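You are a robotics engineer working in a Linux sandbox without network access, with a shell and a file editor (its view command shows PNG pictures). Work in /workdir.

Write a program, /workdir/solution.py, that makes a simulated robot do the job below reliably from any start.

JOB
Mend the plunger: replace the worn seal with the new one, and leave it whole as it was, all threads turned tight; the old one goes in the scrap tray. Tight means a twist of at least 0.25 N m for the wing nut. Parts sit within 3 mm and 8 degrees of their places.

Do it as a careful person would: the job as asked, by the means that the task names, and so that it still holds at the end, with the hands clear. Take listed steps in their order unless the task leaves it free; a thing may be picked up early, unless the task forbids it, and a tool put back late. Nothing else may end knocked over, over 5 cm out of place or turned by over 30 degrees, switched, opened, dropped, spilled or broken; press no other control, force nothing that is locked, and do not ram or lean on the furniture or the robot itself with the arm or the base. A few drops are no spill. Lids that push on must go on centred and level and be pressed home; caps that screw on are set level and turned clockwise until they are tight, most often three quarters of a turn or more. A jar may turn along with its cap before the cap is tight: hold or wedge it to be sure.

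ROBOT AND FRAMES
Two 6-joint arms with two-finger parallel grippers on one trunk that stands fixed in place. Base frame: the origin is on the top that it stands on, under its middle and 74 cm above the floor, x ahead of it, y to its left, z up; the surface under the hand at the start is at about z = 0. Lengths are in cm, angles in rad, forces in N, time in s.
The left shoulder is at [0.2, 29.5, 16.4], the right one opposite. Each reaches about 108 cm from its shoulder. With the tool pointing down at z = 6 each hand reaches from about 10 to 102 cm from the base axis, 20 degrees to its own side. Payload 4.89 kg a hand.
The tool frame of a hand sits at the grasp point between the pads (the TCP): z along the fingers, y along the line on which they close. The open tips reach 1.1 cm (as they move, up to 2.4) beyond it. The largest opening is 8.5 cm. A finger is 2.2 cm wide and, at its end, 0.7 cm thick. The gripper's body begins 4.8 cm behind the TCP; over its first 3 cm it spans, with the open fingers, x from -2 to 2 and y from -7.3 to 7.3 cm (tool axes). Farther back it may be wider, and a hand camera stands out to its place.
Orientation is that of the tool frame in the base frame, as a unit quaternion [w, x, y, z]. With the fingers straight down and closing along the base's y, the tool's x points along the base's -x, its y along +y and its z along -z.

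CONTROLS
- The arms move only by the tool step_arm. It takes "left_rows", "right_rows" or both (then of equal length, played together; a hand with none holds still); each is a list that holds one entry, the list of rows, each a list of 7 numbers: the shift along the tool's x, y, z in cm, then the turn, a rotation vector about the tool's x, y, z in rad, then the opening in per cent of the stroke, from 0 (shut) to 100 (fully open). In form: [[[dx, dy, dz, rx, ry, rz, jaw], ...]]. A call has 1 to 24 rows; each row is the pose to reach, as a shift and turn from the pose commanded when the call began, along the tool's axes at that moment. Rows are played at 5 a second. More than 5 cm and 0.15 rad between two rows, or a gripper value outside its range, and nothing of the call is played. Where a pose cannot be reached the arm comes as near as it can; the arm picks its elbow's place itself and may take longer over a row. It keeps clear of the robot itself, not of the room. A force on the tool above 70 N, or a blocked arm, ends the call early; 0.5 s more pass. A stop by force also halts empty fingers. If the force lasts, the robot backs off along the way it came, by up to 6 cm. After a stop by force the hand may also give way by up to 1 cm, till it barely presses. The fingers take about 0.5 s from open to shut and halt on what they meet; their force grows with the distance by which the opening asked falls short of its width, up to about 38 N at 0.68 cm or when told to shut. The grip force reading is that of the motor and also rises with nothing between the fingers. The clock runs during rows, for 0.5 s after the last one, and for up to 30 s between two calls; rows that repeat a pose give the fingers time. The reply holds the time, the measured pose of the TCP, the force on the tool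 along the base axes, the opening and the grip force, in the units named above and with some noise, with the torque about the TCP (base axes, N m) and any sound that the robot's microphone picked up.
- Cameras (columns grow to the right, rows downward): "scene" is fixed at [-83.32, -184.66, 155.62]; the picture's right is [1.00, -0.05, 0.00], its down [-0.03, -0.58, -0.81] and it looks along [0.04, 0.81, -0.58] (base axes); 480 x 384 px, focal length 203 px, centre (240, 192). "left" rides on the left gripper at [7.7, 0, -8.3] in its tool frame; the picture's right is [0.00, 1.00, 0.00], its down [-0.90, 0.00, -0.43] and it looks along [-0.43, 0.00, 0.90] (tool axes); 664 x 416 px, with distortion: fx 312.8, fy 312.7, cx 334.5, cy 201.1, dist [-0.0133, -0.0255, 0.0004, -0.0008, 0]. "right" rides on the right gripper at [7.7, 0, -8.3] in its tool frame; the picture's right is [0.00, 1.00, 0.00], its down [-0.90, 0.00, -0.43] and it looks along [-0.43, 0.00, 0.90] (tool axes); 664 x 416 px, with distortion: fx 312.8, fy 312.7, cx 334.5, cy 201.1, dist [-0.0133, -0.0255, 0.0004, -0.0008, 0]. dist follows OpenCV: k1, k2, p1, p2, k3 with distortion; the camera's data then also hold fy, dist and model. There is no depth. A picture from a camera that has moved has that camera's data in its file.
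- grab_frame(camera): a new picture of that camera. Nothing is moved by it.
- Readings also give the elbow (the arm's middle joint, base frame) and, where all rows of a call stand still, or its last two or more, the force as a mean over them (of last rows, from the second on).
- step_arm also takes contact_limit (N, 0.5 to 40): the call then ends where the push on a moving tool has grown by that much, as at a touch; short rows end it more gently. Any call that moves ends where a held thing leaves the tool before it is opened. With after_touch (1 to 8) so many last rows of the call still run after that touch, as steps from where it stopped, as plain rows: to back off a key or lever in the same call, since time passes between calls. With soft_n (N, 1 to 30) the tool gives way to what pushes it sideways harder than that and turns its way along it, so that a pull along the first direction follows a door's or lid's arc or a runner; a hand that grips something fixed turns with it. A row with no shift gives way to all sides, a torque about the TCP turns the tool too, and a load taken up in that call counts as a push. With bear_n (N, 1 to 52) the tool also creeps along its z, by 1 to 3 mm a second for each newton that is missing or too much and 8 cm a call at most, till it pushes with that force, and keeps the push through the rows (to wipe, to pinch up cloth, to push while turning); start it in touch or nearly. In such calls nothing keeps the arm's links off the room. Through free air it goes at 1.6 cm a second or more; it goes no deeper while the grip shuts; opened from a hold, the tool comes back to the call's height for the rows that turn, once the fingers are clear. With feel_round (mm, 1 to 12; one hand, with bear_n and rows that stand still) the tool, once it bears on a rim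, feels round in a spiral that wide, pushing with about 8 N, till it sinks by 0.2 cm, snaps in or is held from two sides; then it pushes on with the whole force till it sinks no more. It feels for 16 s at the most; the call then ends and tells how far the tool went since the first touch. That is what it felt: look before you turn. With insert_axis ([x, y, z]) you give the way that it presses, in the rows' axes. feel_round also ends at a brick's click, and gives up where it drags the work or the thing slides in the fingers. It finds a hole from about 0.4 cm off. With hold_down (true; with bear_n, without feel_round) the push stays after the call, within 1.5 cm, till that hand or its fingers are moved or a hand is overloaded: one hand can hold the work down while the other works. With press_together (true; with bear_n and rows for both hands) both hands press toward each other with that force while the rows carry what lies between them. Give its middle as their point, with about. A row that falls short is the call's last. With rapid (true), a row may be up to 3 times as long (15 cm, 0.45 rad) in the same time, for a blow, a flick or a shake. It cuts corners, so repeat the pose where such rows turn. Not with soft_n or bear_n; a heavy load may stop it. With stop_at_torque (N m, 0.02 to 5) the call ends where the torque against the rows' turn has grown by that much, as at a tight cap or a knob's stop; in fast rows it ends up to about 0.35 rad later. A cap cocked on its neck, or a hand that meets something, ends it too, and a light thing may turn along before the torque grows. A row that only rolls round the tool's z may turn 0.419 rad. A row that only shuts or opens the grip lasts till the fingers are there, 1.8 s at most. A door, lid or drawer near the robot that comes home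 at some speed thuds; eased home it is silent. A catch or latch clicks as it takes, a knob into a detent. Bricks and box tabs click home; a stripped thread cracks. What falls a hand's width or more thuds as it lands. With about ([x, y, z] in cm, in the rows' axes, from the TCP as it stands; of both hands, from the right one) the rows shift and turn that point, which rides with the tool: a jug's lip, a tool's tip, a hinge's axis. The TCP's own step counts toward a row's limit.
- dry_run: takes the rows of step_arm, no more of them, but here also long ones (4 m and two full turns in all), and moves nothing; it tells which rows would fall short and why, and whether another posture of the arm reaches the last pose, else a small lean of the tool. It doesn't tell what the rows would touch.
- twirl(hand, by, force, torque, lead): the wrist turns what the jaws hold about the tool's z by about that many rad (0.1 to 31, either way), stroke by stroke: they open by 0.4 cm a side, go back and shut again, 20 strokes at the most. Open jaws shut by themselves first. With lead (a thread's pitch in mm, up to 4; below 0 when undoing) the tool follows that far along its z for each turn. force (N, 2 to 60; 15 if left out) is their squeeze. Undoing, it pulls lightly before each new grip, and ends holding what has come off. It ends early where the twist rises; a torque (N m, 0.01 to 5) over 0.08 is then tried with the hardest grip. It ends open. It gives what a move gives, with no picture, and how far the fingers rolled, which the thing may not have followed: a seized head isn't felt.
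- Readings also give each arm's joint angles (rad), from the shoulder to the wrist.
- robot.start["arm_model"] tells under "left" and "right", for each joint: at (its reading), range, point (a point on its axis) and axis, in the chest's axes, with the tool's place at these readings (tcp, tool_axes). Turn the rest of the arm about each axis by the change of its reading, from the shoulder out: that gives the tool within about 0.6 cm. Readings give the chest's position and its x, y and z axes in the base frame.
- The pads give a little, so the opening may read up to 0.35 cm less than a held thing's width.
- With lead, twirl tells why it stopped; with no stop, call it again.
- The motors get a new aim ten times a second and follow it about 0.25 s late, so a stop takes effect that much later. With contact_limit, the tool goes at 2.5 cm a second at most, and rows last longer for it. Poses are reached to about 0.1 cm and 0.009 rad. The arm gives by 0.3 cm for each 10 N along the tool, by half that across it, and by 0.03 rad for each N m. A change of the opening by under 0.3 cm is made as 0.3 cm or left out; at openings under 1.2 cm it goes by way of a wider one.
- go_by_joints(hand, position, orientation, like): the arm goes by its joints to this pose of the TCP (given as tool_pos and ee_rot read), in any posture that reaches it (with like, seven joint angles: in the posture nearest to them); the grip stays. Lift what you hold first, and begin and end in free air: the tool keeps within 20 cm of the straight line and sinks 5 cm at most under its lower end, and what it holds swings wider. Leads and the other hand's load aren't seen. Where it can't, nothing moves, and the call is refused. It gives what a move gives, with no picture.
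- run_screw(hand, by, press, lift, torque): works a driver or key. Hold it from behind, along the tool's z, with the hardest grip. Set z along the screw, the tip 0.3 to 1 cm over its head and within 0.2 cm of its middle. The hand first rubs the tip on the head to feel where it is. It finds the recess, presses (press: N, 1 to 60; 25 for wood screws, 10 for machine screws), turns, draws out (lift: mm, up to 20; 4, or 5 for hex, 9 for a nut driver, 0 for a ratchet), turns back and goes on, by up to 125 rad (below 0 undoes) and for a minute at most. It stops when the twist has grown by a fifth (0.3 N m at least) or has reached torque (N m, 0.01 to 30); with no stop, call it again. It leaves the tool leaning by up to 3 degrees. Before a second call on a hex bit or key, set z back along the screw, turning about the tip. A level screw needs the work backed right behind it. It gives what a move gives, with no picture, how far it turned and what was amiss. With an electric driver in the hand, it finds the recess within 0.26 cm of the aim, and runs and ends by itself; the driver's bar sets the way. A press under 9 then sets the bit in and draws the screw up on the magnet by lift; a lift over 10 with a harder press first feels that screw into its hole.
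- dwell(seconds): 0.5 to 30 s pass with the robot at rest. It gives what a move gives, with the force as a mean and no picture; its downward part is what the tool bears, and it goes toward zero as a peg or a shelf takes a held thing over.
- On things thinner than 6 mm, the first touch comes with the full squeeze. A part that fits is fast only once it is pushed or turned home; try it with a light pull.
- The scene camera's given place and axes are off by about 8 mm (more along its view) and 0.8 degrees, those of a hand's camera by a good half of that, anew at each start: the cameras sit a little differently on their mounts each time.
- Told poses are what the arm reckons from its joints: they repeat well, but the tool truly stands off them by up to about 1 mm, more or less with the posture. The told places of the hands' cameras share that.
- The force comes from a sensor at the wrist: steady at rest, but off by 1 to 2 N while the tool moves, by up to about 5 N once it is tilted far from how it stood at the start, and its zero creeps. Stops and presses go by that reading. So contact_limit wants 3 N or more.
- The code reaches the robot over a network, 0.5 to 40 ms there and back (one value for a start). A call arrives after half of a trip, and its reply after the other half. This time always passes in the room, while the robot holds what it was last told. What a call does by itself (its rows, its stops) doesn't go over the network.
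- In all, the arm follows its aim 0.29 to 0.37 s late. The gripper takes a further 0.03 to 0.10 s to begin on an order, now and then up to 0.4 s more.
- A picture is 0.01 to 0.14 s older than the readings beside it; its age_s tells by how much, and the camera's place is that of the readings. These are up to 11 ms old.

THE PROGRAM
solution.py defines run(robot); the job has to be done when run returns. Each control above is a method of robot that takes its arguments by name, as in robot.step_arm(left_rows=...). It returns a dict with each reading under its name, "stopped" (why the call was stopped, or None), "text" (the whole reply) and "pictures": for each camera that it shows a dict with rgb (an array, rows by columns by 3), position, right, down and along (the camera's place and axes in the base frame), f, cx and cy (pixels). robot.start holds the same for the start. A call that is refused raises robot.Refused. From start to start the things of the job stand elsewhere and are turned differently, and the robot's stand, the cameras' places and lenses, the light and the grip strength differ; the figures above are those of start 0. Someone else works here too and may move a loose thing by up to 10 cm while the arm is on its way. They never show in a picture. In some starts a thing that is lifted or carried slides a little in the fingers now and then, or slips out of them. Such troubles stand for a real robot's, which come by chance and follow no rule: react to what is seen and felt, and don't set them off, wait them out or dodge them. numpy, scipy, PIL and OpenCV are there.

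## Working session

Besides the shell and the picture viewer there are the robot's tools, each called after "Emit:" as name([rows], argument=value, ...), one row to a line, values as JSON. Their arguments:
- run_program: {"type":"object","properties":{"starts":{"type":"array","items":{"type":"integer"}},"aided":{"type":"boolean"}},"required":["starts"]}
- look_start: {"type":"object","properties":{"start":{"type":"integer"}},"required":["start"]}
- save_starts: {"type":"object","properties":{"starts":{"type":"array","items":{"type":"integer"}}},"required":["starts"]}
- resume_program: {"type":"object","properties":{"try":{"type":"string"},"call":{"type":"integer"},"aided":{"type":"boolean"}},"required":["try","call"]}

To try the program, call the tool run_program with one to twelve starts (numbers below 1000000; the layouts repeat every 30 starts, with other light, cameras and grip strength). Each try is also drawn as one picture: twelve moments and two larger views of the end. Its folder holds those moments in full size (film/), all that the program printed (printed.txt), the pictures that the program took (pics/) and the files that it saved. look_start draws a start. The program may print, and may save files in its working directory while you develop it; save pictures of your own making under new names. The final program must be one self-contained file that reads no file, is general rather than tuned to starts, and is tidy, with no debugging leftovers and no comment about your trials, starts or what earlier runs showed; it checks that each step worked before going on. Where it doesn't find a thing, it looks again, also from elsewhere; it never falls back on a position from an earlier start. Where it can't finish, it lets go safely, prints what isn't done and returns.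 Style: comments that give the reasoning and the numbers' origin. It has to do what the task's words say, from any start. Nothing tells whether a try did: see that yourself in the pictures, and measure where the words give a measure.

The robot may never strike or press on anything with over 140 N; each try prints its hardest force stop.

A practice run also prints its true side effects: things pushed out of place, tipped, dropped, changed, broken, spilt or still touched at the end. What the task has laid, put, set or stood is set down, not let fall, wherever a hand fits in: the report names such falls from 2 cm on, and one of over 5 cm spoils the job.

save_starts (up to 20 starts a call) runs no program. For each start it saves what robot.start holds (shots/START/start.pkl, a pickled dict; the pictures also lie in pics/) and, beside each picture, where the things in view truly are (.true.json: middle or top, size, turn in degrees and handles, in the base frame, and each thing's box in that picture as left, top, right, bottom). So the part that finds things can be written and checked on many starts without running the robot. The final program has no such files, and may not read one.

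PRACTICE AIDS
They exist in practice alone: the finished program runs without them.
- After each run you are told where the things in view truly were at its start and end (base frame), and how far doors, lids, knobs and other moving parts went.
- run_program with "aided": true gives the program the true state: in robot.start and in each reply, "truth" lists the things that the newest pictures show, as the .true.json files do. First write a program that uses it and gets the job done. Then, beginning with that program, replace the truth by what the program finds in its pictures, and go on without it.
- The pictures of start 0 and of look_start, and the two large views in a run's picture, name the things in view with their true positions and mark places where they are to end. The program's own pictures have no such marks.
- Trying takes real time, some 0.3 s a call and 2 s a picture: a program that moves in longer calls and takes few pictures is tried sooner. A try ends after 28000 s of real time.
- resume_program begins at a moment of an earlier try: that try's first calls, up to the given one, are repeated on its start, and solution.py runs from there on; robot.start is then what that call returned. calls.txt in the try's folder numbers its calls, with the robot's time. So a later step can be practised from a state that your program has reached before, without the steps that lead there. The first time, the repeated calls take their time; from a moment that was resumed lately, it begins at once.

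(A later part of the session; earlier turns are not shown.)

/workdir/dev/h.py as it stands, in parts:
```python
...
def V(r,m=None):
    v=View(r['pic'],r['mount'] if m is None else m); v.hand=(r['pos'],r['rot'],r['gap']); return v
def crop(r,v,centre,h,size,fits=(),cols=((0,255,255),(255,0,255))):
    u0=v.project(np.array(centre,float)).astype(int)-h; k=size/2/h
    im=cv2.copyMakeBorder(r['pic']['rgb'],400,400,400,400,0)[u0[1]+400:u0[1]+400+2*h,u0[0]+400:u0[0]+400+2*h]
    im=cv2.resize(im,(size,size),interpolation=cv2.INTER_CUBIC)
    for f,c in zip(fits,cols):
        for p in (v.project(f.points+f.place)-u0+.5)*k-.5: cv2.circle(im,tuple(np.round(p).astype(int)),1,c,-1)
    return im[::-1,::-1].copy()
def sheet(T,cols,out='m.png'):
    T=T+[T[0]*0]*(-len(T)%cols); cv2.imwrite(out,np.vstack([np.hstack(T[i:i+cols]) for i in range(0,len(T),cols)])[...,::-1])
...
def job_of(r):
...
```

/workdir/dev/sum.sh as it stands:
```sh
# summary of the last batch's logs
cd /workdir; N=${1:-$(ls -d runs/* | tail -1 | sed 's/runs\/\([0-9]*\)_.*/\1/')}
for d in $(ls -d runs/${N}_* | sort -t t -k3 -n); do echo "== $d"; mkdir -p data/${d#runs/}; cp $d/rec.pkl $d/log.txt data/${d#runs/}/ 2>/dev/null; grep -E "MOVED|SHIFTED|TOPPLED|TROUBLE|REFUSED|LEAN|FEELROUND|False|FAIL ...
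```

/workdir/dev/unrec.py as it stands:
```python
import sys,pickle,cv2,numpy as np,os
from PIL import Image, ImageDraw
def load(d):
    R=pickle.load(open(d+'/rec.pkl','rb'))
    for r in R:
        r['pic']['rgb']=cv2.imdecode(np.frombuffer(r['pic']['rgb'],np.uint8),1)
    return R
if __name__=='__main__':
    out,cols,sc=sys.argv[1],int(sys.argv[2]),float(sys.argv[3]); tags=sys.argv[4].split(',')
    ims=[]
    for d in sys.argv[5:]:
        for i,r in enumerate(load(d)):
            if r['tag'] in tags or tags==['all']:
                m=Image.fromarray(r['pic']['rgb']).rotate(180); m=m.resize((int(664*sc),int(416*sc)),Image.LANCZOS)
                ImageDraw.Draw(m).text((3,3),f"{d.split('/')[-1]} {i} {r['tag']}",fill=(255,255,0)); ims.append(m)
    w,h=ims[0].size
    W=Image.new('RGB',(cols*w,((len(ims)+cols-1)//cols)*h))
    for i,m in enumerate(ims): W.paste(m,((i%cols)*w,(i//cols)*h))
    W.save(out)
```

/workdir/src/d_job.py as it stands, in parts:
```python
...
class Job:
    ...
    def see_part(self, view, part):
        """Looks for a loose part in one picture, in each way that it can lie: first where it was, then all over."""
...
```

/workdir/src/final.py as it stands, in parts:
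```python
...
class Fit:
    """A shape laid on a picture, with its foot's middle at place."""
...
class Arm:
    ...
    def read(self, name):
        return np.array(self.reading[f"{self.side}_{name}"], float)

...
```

```bash
cd /workdir; sh dev/sum.sh
```

```text
== runs/026_start4
[105 222] TROUBLE in take_off the follower slipped out [14.91 -1.91 16.09]
[107 225] recover follower
[112 232]   see follower True [11.24 17.34  0.4 ] tilt 107 m 0.58 TOPPLED pic 8 err [-3.86 19.34] true tilt 0
[153 337]   FEELROUND 3.0 [0, 0, -1] [14.87, -1.99, 20.82]
[153 337]   stop:  [14.87, -1.99, 20.82] [-1.4, 0.0, -1.8] gap 5.16 the right tool went since the first touch: [-0.01, -0.06, 6.46]
[153 337]   approach None 
[157 355]   approach (array([ 5.77, 18.1 ,  3.66]), 0.0, -0.25, 6.2) LEAN
[164 367]   dry: right hand would fall short: row 5, 6 (row 5: the arm would meet the robot's body; short by 2.8 cm and 0.0 rad; no clear posture reaches the la
[165 367]   dry: right hand would fall short: row 5, 6 (row 5: the arm would meet the robot's body; short by 2.8 cm and 0.0 rad; no clear posture reaches the la
[189 386]   approach (array([ 21.01, -26.98,   2.58]), 0.0, -0.25, 6.8) LEAN
[199 405]   approach (array([24.19, 19.82,  2.61]), 1.05, -0.25, 6.8) LEAN
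[235 494]   FEELROUND 5.0 [0, 0, 1] [14.93, -2.1, 10.71]
[235 494]   stop: row 3 (right hand): it sank and bears again, or is held from two sides [14.93, -2.1, 10.71] [0.2, 2.6, -4.1] gap 4.04 the right tool went sinc
[261 547]   see follower False  pic 14 true ([15.1, -2.0, 11.5], 0)
[261 547] TROUBLE in pick_up the follower is not where it was [11.25 17.35 10.99]
[261 547] recover follower
[267 566]   see follower True [ 3.82 14.26  0.4 ] tilt 107 m 0.57 TOPPLED pic 15 err [-11.28  16.26] true tilt 0
[267 566]   approach None 
[267 566] TROUBLE in pick_up the follower lies out of the hand's reach [15.66 17.29 25.58]
[267 566] recover follower
== runs/026_start7
[307 686]   NOTE nut height before tighten 12.87
[313 692]   REFUSED step_arm the rows must be a list of 1 to 24 entries
[316 695]   NOTE nut height before tighten 12.87
[321 699]   REFUSED step_arm the rows must be a list of 1 to 24 entries
[324 702]   NOTE nut height before tighten 12.87
[329 706]   REFUSED step_arm the rows must be a list of 1 to 24 entries
[332 710]   NOTE nut height before tighten 12.87
[337 714]   REFUSED step_arm the rows must be a list of 1 to 24 entries
[341 719] END ['the wing nut is not tightened', 'the last look is lacking']
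== runs/026_start14
[121 266]   FEELROUND 3.0 [0, 0, -1] [29.87, -12.02, 20.63]
[121 266]   stop:  [29.87, -12.02, 20.63] [-0.1, 0.8, -0.8] gap 5.17 the right tool went since the first touch: [0.05, -0.07, 6.54]
[163 358]   dry: right hand would fall short: row 5, 6 (row 5: the arm would meet the robot's body; short by 6.7 cm and 0.0 rad; no clear posture reaches the la
[164 358]   dry: right hand would fall short: row 5, 6 (row 5: the arm would meet the robot's body; short by 6.6 cm and 0.0 rad; no clear posture reaches the la
[210 379]   approach (array([ 16.18, -27.89,   2.53]), 0.26, -0.5, 6.8) LEAN
[219 395]   approach (array([19.97, -1.03,  2.64]), 0.79, -0.5, 6.8) LEAN
[366 727]   NOTE nut height before tighten 12.87
[372 732]   REFUSED step_arm the rows must be a list of 1 to 24 entries
[375 736]   NOTE nut height before tighten 12.87
[380 740]   REFUSED step_arm the rows must be a list of 1 to 24 entries
[383 743]   NOTE nut height before tighten 12.87
[388 748]   REFUSED step_arm the rows must be a list of 1 to 24 entries
[391 751]   NOTE nut height before tighten 12.87
[396 755]   REFUSED step_arm the rows must be a list of 1 to 24 entries
[400 760] END ['the wing nut is not tightened', 'the last look is lacking']
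== runs/026_start18
[121 264]   FEELROUND 3.0 [0, 0, -1] [29.83, 3.02, 20.8]
[121 264]   stop:  [29.83, 3.02, 20.8] [-1.0, -0.9, -1.5] gap 5.2 the right tool went since the first touch: [-0.08, -0.08, 6.73]
[245 531] TROUBLE in pick_up the right arm did not get to [ 29.9 -10.4   6.6] [ 29.89 -10.35   6.63]
[245 531] recover wing nut
[250 540]   see wing nut True [ 33.25 -11.15  -0.  ] tilt 119 m 0.65 TOPPLED pic 15 err [-0.15  0.05] true tilt 119
[253 550]   approach (array([ 34.03, -11.18,   2.46]), -0.04, -0.5, 7.2) LEAN
[254 550]   see wing nut True [ 33.36 -11.15  -0.  ] tilt 119 m 0.68 TOPPLED pic 16 err [-0.04  0.05] true tilt 119
[257 558]   NOTE odd grip 5.6 5.6
[263 570]   approach (array([17.99,  1.92,  3.09]), 1.57, 0.65, 7.2) LEAN
[270 586]   approach (array([17.97,  3.  ,  2.8 ]), 0.01, -0.25, 3.9) LEAN
[271 586]   see wing nut True [17.93  5.   -0.  ] tilt 119 m 0.68 SHIFTED pic 17 err [0.03 0.  ] true tilt 119
[274 594]   approach (array([17.87,  6.07,  2.43]), -1.52, 0.65, 7.2) LEAN
[275 594]   see wing nut True [17.88  4.82 -0.  ] tilt 119 m 0.60 TOPPLED pic 18 err [-0.02 -0.18] true tilt 119
[278 601]   NOTE odd grip 5.6 5.6
[280 603]   dry: right hand would fall short: row 5 (row 5: the arm would meet the robot's body; short by 3.4 cm and 0.0 rad; no clear posture reaches the last 
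[285 616]   approach (array([18.  ,  4.59,  2.82]), 1.57, -1.0, 7.2) LEAN
[294 635]   see wing nut True [18.12  4.01  0.  ] tilt 0 m 0.75 SHIFTED pic 19 err [-0.08  0.01] true tilt 0
[365 808]   NOTE nut height before tighten 12.8
[372 821]   REFUSED step_arm the rows must be a list of 1 to 24 entries
[375 824]   NOTE nut height before tighten 12.8
== runs/026_start19
[126 271]   FEELROUND 3.0 [0, 0, -1] [15.1, 2.9, 22.08]
[173 407]   approach (array([ 13.41, -22.25,   2.58]), 0.52, -0.25, 6.8) LEAN
[182 422]   approach (array([22.85, -5.91,  2.62]), 0.26, -0.25, 6.8) LEAN
[239 562] TROUBLE in put_on the upper seal did not go down on its seat [15.06  2.96 20.48]
[352 820]   NOTE nut height before tighten 12.88
[358 827]   REFUSED step_arm the rows must be a list of 1 to 24 entries
[361 830]   NOTE nut height before tighten 12.88
[366 834]   REFUSED step_arm the rows must be a list of 1 to 24 entries
[369 837]   NOTE nut height before tighten 12.88
[374 842]   REFUSED step_arm the rows must be a list of 1 to 24 entries
[377 844]   NOTE nut height before tighten 12.88
[382 849]   REFUSED step_arm the rows must be a list of 1 to 24 entries
[386 854] END ['the wing nut is not tightened', 'the last look is lacking']
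== runs/026_start23
[236 552]   FEELROUND 5.0 [0, 0, 1] [20.1, -11.86, 13.92]
[236 552]   stop: row 3 (right hand): it sank and bears again, or is held from two sides [20.1, -11.86, 13.92] [-0.2, -1.2, 0.3] gap 2.95 the right tool went si
[310 730]   NOTE nut height before tighten 12.87
[316 736]   REFUSED step_arm the rows must be a list of 1 to 24 entries
[319 740]   NOTE nut height before tighten 12.87
[324 744]   REFUSED step_arm the rows must be a list of 1 to 24 entries
[327 747]   NOTE nut height before tighten 12.87
[332 752]   REFUSED step_arm the rows must be a list of 1 to 24 entries
[335 755]   NOTE nut height before tighten 12.87
[340 759]   REFUSED step_arm the rows must be a list of 1 to 24 entries
[344 765] END ['the wing nut is not tightened', 'the last look is lacking']
== runs/026_start24
[192 422] TROUBLE in put_on the right arm did not get to [ 12.  -12.   20.5] [ 11.95 -12.05  17.78]
[192 422] recover spacer
[259 565] TROUBLE in pick_up the right arm did not get to [30.1  1.7  6.6] [30.07  1.61  6.63]
[259 565] recover wing nut
[335 748]   NOTE nut height before tighten 12.87
[341 754]   REFUSED step_arm the rows must be a list of 1 to 24 entries
[344 757]   NOTE nut height before tighten 12.87
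[349 762]   REFUSED step_arm the rows must be a list of 1 to 24 entries
[352 765]   NOTE nut height before tighten 12.87
[357 770]   REFUSED step_arm the rows must be a list of 1 to 24 entries
[360 773]   NOTE nut height before tighten 12.87
[365 778]   REFUSED step_arm the rows must be a list of 1 to 24 entries
[369 783] END ['the wing nut is not tightened', 'the last look is lacking']
== runs/026_start28
[167 357]   approach (array([ 8.91, -4.72,  3.25]), -0.79, -0.5, 2.2) LEAN
[171 364]   NOTE odd grip 0.5800000000000001 0.53
[175 372]   approach (array([ 13.5 , -13.8 ,   3.26]), 0.52, -0.5, 2.2) LEAN
[199 425]   approach (array([29.72, 14.67,  3.65]), 0.79, 0.25, 5.7) LEAN
[206 435]   approach (array([29.65, 14.65,  3.69]), 0.79, 0.25, 5.7) LEAN
[211 444]   approach (array([29.65, 14.71,  3.65]), 0.79, 0.25, 5.7) LEAN
[218 455]   approach (array([29.76, 14.76,  3.65]), 0.79, 0.25, 5.7) LEAN
[223 464]   approach (array([29.67, 14.72,  3.65]), 0.79, 0.25, 5.7) LEAN
[230 476]   approach (array([29.73, 14.73,  3.69]), 0.79, 0.25, 5.7) LEAN
[235 485]   approach (array([29.66, 14.72,  3.65]), 0.79, 0.25, 5.7) LEAN
[242 496]   approach (array([29.72, 14.73,  3.71]), 0.79, 0.25, 5.7) LEAN
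[247 505]   approach (array([29.72, 14.71,  3.65]), 0.79, 0.25, 5.7) LEAN
[254 517]   approach (array([29.7, 14.7,  3.7]), 0.79, 0.25, 5.7) LEAN
[259 526]   approach (array([29.72, 14.76,  3.65]), 0.79, 0.25, 5.7) LEAN
[266 538]   approach (array([29.75, 14.75,  3.7 ]), 0.79, 0.25, 5.7) LEAN
[271 547]   approach (array([29.74, 14.72,  3.65]), 0.79, 0.25, 5.7) LEAN
[278 558]   approach (array([29.7 , 14.71,  3.66]), 0.79, 0.25, 5.7) LEAN
[283 567]   approach (array([29.75, 14.71,  3.65]), 0.79, 0.25, 5.7) LEAN
[290 578]   approach (array([29.74, 14.74,  3.62]), 0.79, 0.25, 5.7) LEAN
[295 587]   approach (array([29.71, 14.66,  3.65]), 0.79, 0.25, 5.7) LEAN
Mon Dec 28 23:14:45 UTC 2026
```

```bash
cd /workdir; grep -A9 "put_on upper" runs/026_start19/log.txt | head -12 | cut -c1-170; awk '$1>=222 && $1<=239' runs/026_start19/calls_dev.txt | cut -c1-130;  grep -E -B3 -A7 "TROUBLE" runs/026_start24/log.txt | cut -c1-150; grep -B2 "TROUBLE" runs/026_start18/log.txt | head -3 | cut -c1-150; python3 - <<'E'
exec(open('dev/h.py').read())
R=load('data/026_start4'); T=[]
for i in (8,15):
    r=R[i]; v=V(r); j=job_of(r); p=j.by['follower']; p.place=None
    t0=time.time(); print(j.see_part(v,p),p.spot,time.time()-t0); T.append(crop(r,v,p.spot,60,400,[Fit(v,p.shape,p.place,p.axes)]))
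R=load('data/026_start18')
for i in (15,18):
    r=R[i]; v=V(r); j=job_of(r); p=j.by['wing nut']; p.place=None
    print(j.see_part(v,p),p.spot); T.append(crop(r,v,p.spot,60,400,[Fit(v,p.shape,p.place,p.axes)]))
sheet(T,4)
E
```

```text
[229 533] put_on upper seal
[232 540]   approach (array([15.05,  2.93, 12.22]), 1.05, 0.0, 6.8) 
[239 562] TROUBLE in put_on the upper seal did not go down on its seat [15.06  2.96 20.48]
[239 562] back_off upper seal
[239 562] lay_down upper seal
[242 570]   approach (array([24.01,  4.5 ,  2.41]), -0.52, -0.0, 6.8) 
[244 576]   stop: row 11 touch [23.98, 4.47, 2.12] [0.4, 0.1, 1.2] gap 5.08
[246 579] pick_up upper seal
[248 585]   approach (array([23.97,  4.48,  2.42]), -0.52, 0.0, 6.8) 
[249 585]   see upper seal True [24.03  4.42  0.  ] tilt 0 m 0.80  pic 14 err [ 0.13 -0.08] true tilt 0
[253 594] put_on upper seal
[256 601]   approach (array([15.05,  2.93, 12.25]), 0.79, 0.0, 6.8) 
223 521.8 ['pick_up'] [24.0, 4.46, 20.5] [0.05, 0.41, 0.61] [-0.1, -0.01, 0.01] 6.8 0.1
224 523.6 ['pick_up'] [24.03, 4.58, 9.42] [0.1, 0.37, 0.55] [-0.03, -0.04, 0.01] 6.8 0.1
226 526.2 ['pick_up'] [24.03, 4.38, 6.4] [0.35, 0.3, 0.59] [-0.03, 0.04, 0.02] 6.8 0.1
227 529.9 ['pick_up'] [24.09, 4.38, 2.39] [0.0, 0.0, 0.8] [-0.01, 0.0, 0.02] 6.8 0.1
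228 531.1 ['pick_up'] [24.08, 4.37, 2.41] [0.31, 0.0, 1.15] [-0.04, 0.05, 0.01] 5.12 33.3
229 532.7 ['pick_up'] [24.07, 4.39, 6.41] [0.2, -0.11, 0.34] [0.02, 0.05, 0.0] 5.12 33.9
231 535.6 ['put_on'] [24.01, 4.32, 20.48] [0.2, 0.23, 0.44] [-0.03, 0.02, 0.0] 5.08 39.2
232 540.5 ['put_on'] [15.11, 2.93, 20.49] [0.56, 0.17, 0.42] [-0.04, 0.06, 0.02] 5.08 39.0
233 541.7 ['put_on'] [15.03, 2.95, 18.13] [0.47, 0.25, 0.32] [-0.05, 0.03, 0.01] 5.08 39.3
234 544.2 ['put_on'] [14.99, 2.94, 16.64] [0.3, 0.2, 0.5] [-0.03, 0.07, 0.03] 5.08 39.4
235 547.8 ['put_on'] [15.07, 2.97, 15.29] [0.5, 0.4, 0.7] [0.0, 0.06, 0.02] 5.08 39.7
236 550.1 ['put_on'] [15.07, 2.97, 13.21] [0.3, 0.4, 0.6] [-0.05, 0.05, 0.01] 5.08 39.4
237 554.3 ['put_on'] [15.05, 2.96, 11.67] [0.4, 0.0, 3.4] [-0.09, 0.12, 0.03] 5.08 39.7
238 559.5 ['put_on'] [15.02, 2.96, 17.99] [0.6, 0.3, 0.3] [-0.05, 0.08, -0.01] 5.08 39.6
239 562.2 ['put_on'] [15.06, 2.96, 20.48] [0.3, 0.3, 0.1] [-0.05, 0.03, 0.0] 5.08 39.8
[186 412]   see spacer True [ 12.   -11.96   0.  ] tilt 0 m 0.93  pic 10 err [0.1  0.14] true tilt 0
[190 420] put_on spacer
[192 422]   stop: row 6 (right hand): the held thing left the tool [11.95, -12.05, 17.78] [0.0, -0.1, -0.6] gap 3.12
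[192 422] TROUBLE in put_on the right arm did not get to [ 12.  -12.   20.5] [ 11.95 -12.05  17.78]
[192 422] back_off spacer
[192 422] recover spacer
[197 429]   see spacer True [ 12.09 -12.15   0.  ] tilt 0 m 0.96  pic 11 err [-0.01  0.05] true tilt 0
[197 429] pick_up spacer
[200 438]   approach (array([ 12.09, -12.15,   3.7 ]), 0.52, 0.0, 5.7) 
[201 438]   see spacer True [ 12.12 -12.04   0.  ] tilt 0 m 0.93  pic 12 err [0.02 0.16] true tilt 0
[205 447] put_on spacer
--
[254 555]   approach (array([30.02,  1.52,  2.64]), 0.78, 0.0, 3.9) 
[255 555]   see wing nut True [30.11  1.63 -0.  ] tilt 0 m 0.77  pic 15 err [0.01 0.13] true tilt 0
[259 565]   stop: row 5 (right hand): the held thing left the tool [30.07, 1.61, 6.63] [-0.2, 0.1, -0.3] gap 1.23
[259 565] TROUBLE in pick_up the right arm did not get to [30.1  1.7  6.6] [30.07  1.61  6.63]
[259 565] back_off wing nut
[259 565] recover wing nut
[264 572]   see wing nut True [30.1   1.59 -0.  ] tilt 0 m 0.73  pic 16 err [0.   0.09] true tilt 0
[264 572] pick_up wing nut
[267 584]   approach (array([30.1 ,  1.59,  2.64]), 0.38, 0.0, 3.9) 
[268 584]   see wing nut True [30.13  1.62 -0.  ] tilt 0 m 0.76  pic 17 err [0.03 0.12] true tilt 0
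[272 593] start_nut wing nut
[241 522]   see wing nut True [ 29.95 -10.4   -0.  ] tilt 0 m 0.77  pic 14 err [-0.05  0.2 ] true tilt 0
[245 531]   stop: row 5 (right hand): the held thing left the tool [29.89, -10.35, 6.63] [-0.4, 0.0, -1.0] gap 1.24
[245 531] TROUBLE in pick_up the right arm did not get to [ 29.9 -10.4   6.6] [ 29.89 -10.35   6.63]
True [11.24 17.34  0.4 ] 7.220465183258057
True [ 3.82 14.26  0.4 ] 7.694788694381714
True [ 33.25 -11.15  -0.  ]
True [17.88  4.82 -0.  ]
```

View /workdir/m.png

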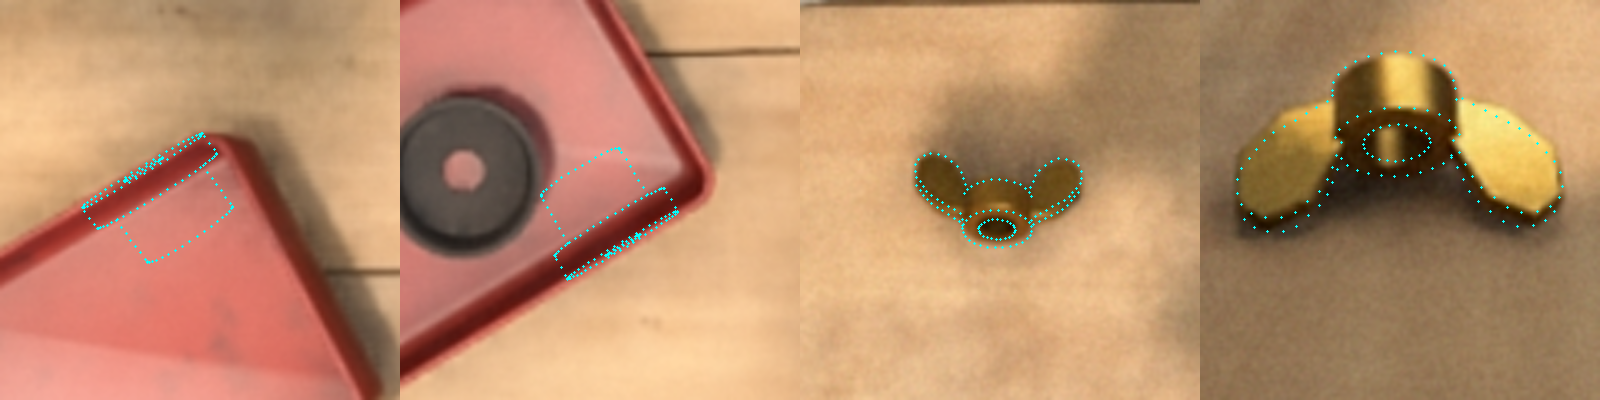

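```bash
cd /workdir; wc -l src/*.py dev/wrap.py; cat src/a_geom.py
```

```text
   303 src/a_geom.py
   287 src/b_eyes.py
   169 src/c_arm.py
   765 src/d_job.py
  1524 src/final.py
   100 dev/wrap.py
  3148 total
"""Replace the worn seal of a pump plunger.

The plunger stands upright in a clamp. From the flange up, its rod carries the worn seal, a spacer,
a sound seal, a follower and a wing nut. The right arm undoes the nut, lays the parts out on the
bench, sets the worn seal in the scrap tray, rebuilds the stack on the new seal and tightens the nut.
The left arm only keeps out of the way. Lengths are in cm, angles in rad, forces in N.
"""
import functools
import itertools
from typing import NamedTuple

import cv2
import numpy as np
from scipy.optimize import least_squares
from scipy.spatial.transform import Rotation

X, Y, Z = np.eye(3)


class Trouble(Exception):
    """A step did not work out; the message says which."""


def turn(vector):
    return Rotation.from_rotvec(vector).as_matrix()


def wrap(angle, period=2 * np.pi):
    return (angle + period / 2) % period - period / 2


def grid(*axes):
    return np.stack(np.meshgrid(*axes, indexing="ij"), -1).reshape(-1, len(axes))


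def span(reach, step):
    n = int(round(reach / step))
    return np.arange(-n, n + 1) * step


def circle(n):
    a = np.arange(n) * 2 * np.pi / n
    return np.c_[np.cos(a), np.sin(a), 0 * a]


def flat_distance(a, b):
    return np.linalg.norm(np.asarray(a)[..., :2] - np.asarray(b)[..., :2], axis=-1)


# ---------------------------------------------------------------- the things

class Shape:
    """A turned part, upright on the origin.

    rings: its body, as tubes (inner radius, outer radius, foot, top);
    edges: the circles (radius, height) that show in a picture;
    wing: the outline (radius, height) of one of two wings along x;
    rests: the tilts about x at which it can lie on a flat top;
    waist: the height at which it is widest, where the jaws take it when it has toppled.
    """

    def __init__(self, rings, edges, wing=(), rests=(0.0,), waist=0.0):
        self.rings, self.edges, self.wing, self.rests, self.waist = rings, edges, wing, rests, waist
        self.hull = np.vstack([circle(24) * r + z * Z for _, r, *ends in rings for z in ends]
                              + [grid((-r, r), (-WING / 2, WING / 2), [z]) for r, z in wing])
        self.radius, _, self.height = self.hull.max(0)

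    @staticmethod
    def stacked(layers):
        return Shape([(a, b, foot + z, top + z) for s, z in layers for a, b, foot, top in s.rings],
                     [(r, h + z) for s, z in layers for r, h in s.edges])

    def resting(self, spot, heading, tilt):
        """Its foot's middle and its axes when it lies with its middle over the spot."""
        axes = turn(Z * heading) @ turn(X * tilt)
        return spot - axes[:, 2] * (1, 1, 0) * self.height / 2 - (self.hull @ axes[2]).min() * Z, axes

    def outline(self, eye, pitch=0.25):
        """Points and tangents of the edges that an eye at this place (in the part's frame) sees."""
        points, tangents = [], []

        def line(a, b):
            n = max(1, int(round(np.linalg.norm(b - a) / pitch)))
            points.append(a + np.outer((np.arange(n) + 0.5) / n, b - a))
            tangents.append(np.tile((b - a) / np.linalg.norm(b - a), (n, 1)))

        for r, z in self.edges:
            spokes = circle(max(24, int(2 * np.pi * r / pitch)))
            points.append(spokes * r + z * Z)
            tangents.append(np.cross(Z, spokes))
        away, bearing = np.hypot(eye[0], eye[1]), np.arctan2(eye[1], eye[0])
        for _, r, foot, top in self.rings:
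            for side in (-1, 1) if away > r else ():
                flank = turn(Z * (bearing + side * np.arccos(r / away))) @ X * r
                line(flank + foot * Z, flank + top * Z)
        if self.wing:
            for side, face in itertools.product((-1, 1), (-WING / 2, WING / 2)):
                corners = np.array([(side * r, face, z) for r, z in self.wing])
                for a, b in zip(corners, corners[1:]):
                    line(a, b)
        points, tangents = np.vstack(points), np.vstack(tangents)

        sight = eye - points
        sight /= np.linalg.norm(sight, axis=1, keepdims=True)
        ray = points[:, None] + sight[:, None] * np.arange(0.08, 1.5 * self.height + 4, 0.1)[:, None]
        r, z = np.hypot(ray[..., 0], ray[..., 1]), ray[..., 2]
        hidden = np.zeros(r.shape, bool)
        for inner, outer, foot, top in self.rings:
            hidden |= (r > inner + 0.01) & (r < outer - 0.01) & (z > foot - 0.001) & (z < top + 0.001)
        if self.wing:
            within = np.abs(ray[..., 1]) < WING / 2 - 0.01
            for (r0, z0), (r1, z1) in zip(self.wing, self.wing[1:] + self.wing[:1]):
                within &= (r1 - r0) * (z - z0) > (z1 - z0) * (np.abs(ray[..., 0]) - r0)
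            hidden |= within
        seen = ~hidden.any(1)
        return points[seen], tangents[seen]


# The sizes are those of this make of plunger, as the jaws and close pictures measure them.
WING = 0.5          # a wing's thickness
PITCH = 0.175       # of the rod's thread
ROD_TOP = 13.85
SEAL = Shape([(0.7, 2.3, 0, 0.4), (2.3, 2.6, 0, 1.6)],
             [(2.6, 1.6), (2.3, 1.6), (2.6, 0), (2.3, 0.4), (0.7, 0.4), (0.7, 0)],
             rests=(0.0, np.pi / 2, np.pi), waist=0.8)
SPACER = Shape([(0.7, 2.04, 0, 2.8)], [(2.04, 2.8), (2.04, 0), (0.75, 2.8), (0.75, 0)],
               rests=(0.0, np.pi / 2), waist=1.4)
FOLLOWER = Shape([(0.65, 2.05, 0, 0.8), (0.65, 1.5, 0.8, 2.6)],
                 [(2.05, 0), (2.05, 0.8), (1.5, 0.8), (1.5, 2.6), (0.65, 2.6), (0.65, 0)],
                 rests=(0.0, 1.87, np.pi), waist=0.4)
NUT = Shape([(0.6, 1.135, 0, 1.2)], [(1.135, 0), (1.135, 1.2), (0.6, 1.2), (0.6, 0)],
            [(1.13, 0.35), (2.3, 1.15), (2.8, 1.9), (2.8, 2.45), (2.45, 2.8), (1.9, 2.8), (1.3, 2.2), (0.95, 1.2)],
            rests=(0.0, 2.08), waist=2.2)
ROD = Shape([(0, 0.6, 6.6, ROD_TOP), (0, 2.35, 6.1, 6.6)], [(0.5, ROD_TOP), (0.6, 6.6), (2.35, 6.6), (2.35, 6.1)])
TRAY = np.array([14.0, 11.0, 2.4])
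TRAY_FLOOR, TRAY_WALL = 0.4, 0.7
LEAFLET_WIDTH, LEAFLET_DEPTH, LEAFLET_HEIGHT = 42.0, 19.3, 26.5
LEAFLET_SLOPE = 13.4 / 26.5     # its face leans back by so much for each cm of height


class Part:
    """seat: its foot's height on the rod. Upright, it is gripped where it has this width,
    with the finger tips so far over its foot."""

    def __init__(self, name, shape, seat, width, tips):
        self.name, self.shape, self.seat, self.width, self.tips = name, shape, seat, width, tips
        self.place = None       # its foot's middle; None while it is held or missing
        self.axes = np.eye(3)
        self.lost_at = None

    @property
    def heading(self):
        """The way of the line about which it is tilted; the wings lie along it."""
        across = np.cross(Z, self.axes[:, 2]) if self.on_its_side else self.axes[:, 0]
        return np.arctan2(across[1], across[0])

    @property
    def on_its_side(self):
        return np.sin(self.tilt) > 0.1

    @property
    def tilt(self):
        return np.arccos(np.clip(self.axes[2, 2], -1, 1))

    @property
    def hull(self):
        return self.shape.hull @ self.axes.T + self.place

    @property
    def spot(self):
        """The point under its middle on what it lies on."""
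        return np.r_[(self.place + self.axes[:, 2] * self.shape.height / 2)[:2], self.hull[:, 2].min()]

    def block(self):
        return Block.post(self.spot, flat_distance(self.hull, self.spot).max(), self.hull[:, 2].max())

    def lose(self, near):
        self.place, self.lost_at = None, near * (1, 1, 0)


# ---------------------------------------------------------------- the hand and the room round it

STROKE = 8.5
PAD = 0.6           # a thing is pinched so far behind the finger tips
ARM_RADIUS = 5.5    # of the wrist's joints and the forearm
LEFT_BASE, RIGHT_BASE = np.array([6.0, 42.0, 0.0]), np.array([6.0, -42.0, 0.0])


def attitude(yaw, lean=0.0):
    """The tool's axes, fingers down. yaw: where the camera looks to; lean: the tips swing that way."""
    return turn(Z * yaw) @ turn(-Y * lean) @ np.diag([-1.0, 1.0, -1.0])


def tip(gap):
    """How far the tips reach beyond the TCP: they ride on 5.75 cm links, from 1.1 open to 2.4 shut."""
    return np.sqrt(5.75 ** 2 - (gap / 2 - 0.55) ** 2) - 3.3


def finger_boxes(gap):
    """The fingers in the tool frame, as (low corner, high corner)."""
    y, z = gap / 2, tip(gap)
    one = [((-1.1, y, z - 2.0), (1.1, y + 0.9, z)), ((-1.1, y, z - 3.8), (1.1, y + 1.6, z - 2.0)),
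           ((-2.0, y - 0.5, -4.8), (2.0, y + 3.2, z - 3.8))]
    other = [((a[0], -b[1], a[2]), (b[0], -a[1], b[2])) for a, b in one]
    return np.array(one + other)


@functools.lru_cache(maxsize=None)
def hand_points(gap):
    """Points on the skin of the hand (tool frame), as the other hand's camera shows it: the fingers, their
    linkage, a box on the back, the camera with its bracket, and the round body and wrist."""
    wide = 6.2 + 0.13 * gap
    boxes = [*finger_boxes(gap), ((-2, -wide, -9.8), (2, wide, -4.8)), ((-5.6, -1.7, -12.7), (-2, 1.7, -8.3)),
             ((2, -2.2, -13), (9.9, 2.2, -7.9))]
    points = [circle(20) * (3.9 if z < 17 else 4.6) - z * Z for z in np.arange(9.8, 24, 1.2)]
    for low, high in np.array(boxes, float):
        block = grid(*[np.linspace(a, b, int(np.ceil((b - a) / 1.2)) + 1) for a, b in zip(low, high)])
        points.append(block[(np.isclose(block, low) | np.isclose(block, high)).any(1)])
    return np.vstack(points)


def arm_heading(point):
    """The way of the right arm's plane with its wrist over the point, which stands 13.3 cm to the left of it."""
    x, y = point[:2] - RIGHT_BASE[:2]
    return np.arctan2(y, x) - np.arcsin(min(1.0, 13.3 / np.hypot(x, y)))


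def arm_points(tcp, along):
    """The middle line of the right arm from the wrist to the elbow, which is up; along is the tool's z.
    The links' lengths are those of the robot's arm model."""
    wrist = tcp - 24.2 * along
    side = turn(Z * arm_heading(wrist)) @ Y
    link = np.cross(along, side)
    bend = wrist - 10.0 * link / np.linalg.norm(link)
    end, shoulder = bend - 12.6 * side, RIGHT_BASE + 16.3 * Z + 0.7 * side
    far = np.linalg.norm(end - shoulder)
    out, ahead = (end - shoulder) / far, (42.5 ** 2 - 39.2 ** 2 + far ** 2) / (2 * far)
    elbow = shoulder + ahead * out + np.sqrt(max(0, 42.5 ** 2 - ahead ** 2)) * np.cross(out, side)
    return np.vstack([np.linspace(wrist, bend, 4), np.linspace(bend, end, 5), np.linspace(end, elbow, 14)])


class Block:
    """A convex obstacle, as the planes round it."""

    def __init__(self, normals, offsets, origin, heading=0.0):
        self.normals = np.array(normals, float) @ turn(Z * heading).T
        self.offsets = np.array(offsets, float) + self.normals[:, :2] @ np.array(origin[:2], float)

    @staticmethod
    def box(origin, half_x, half_y, foot, top, heading=0.0):
        return Block([X, -X, Y, -Y, Z, -Z], [half_x, half_x, half_y, half_y, top, -foot], origin, heading)

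    @staticmethod
    def post(origin, radius, top):
        return Block([*circle(12), Z], [radius] * 12 + [top], origin)

    def distance(self, points):
        """Never more than the true distance; below zero inside."""
        return (points @ self.normals.T - self.offsets).max(-1)

    def distance_across(self, points):
        """From its sides alone, whatever its height."""
        return (points @ self.normals.T - self.offsets)[..., np.abs(self.normals[:, 2]) < 0.9].max(-1)

    def hides(self, points, eye, margin=0.0):
        """Which lines of sight go through it: they come in by the last plane before they leave by the first."""
        start, end = (p @ self.normals.T - self.offsets - margin for p in (points, eye))
        cross = start / (start - end + 1e-9)
        return np.where(start > 0, np.where(end > 0, 2, cross), 0).max(-1) < np.where(end > 0, cross, 1).min(-1)


# The robot's own mast (pole, foot, swivel and cross bar) and the bases of its arms.
ROBOT_BLOCKS = [Block.post((0, 0), 2.5, 200), Block.post((0, 0), 5.5, 4.5), Block.box((0, 0), 3.8, 3.8, 0, 9),
                Block.box((0, 0), 7.9, 2.5, 9, 12.2), Block.post(LEFT_BASE, 8, 23)]
OWN_BASE = Block.post(RIGHT_BASE, 8, 23)


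def clamp_blocks(rod):
    """The clamp's body, its lugs and the heads of its bolts."""
    return [Block.box(rod, 2.6, 3.6, -5, 4.0), Block.box(rod, 1.3, 5.8, -5, 1.0), Block.box(rod, 3.3, 2.8, -5, 2.9)]


def leaflet_block(foot, heading):
    """foot: the middle of its front edge; heading: the way from there to its back."""
    corners = np.array([(x, side * LEAFLET_WIDTH / 2, z) for side in (-1, 1) for x, z in
                        ((0, 0), (LEAFLET_DEPTH, 0), (LEAFLET_SLOPE * LEAFLET_HEIGHT, LEAFLET_HEIGHT))])
    ways = np.array([way for way in grid(*[(-1, 0, 1)] * 3) if way.any()]) @ turn(Y * np.arctan(LEAFLET_SLOPE)).T
    ways /= np.linalg.norm(ways, axis=1, keepdims=True)
    return Block(ways, (ways @ corners.T).max(1), foot, heading)


def tray_blocks(middle, heading):
    walls = []
    for quarter in range(4):
        out, along = TRAY[quarter % 2] / 2, TRAY[1 - quarter % 2] / 2
        way = heading + quarter * np.pi / 2
        walls.append(Block.box(middle + turn(Z * way) @ X * (out - TRAY_WALL / 2), TRAY_WALL / 2, along, -5, TRAY[2], way))
    return walls


def clearance(points, blocks):
    return np.min([block.distance(points).min(-1) for block in blocks], 0)
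```

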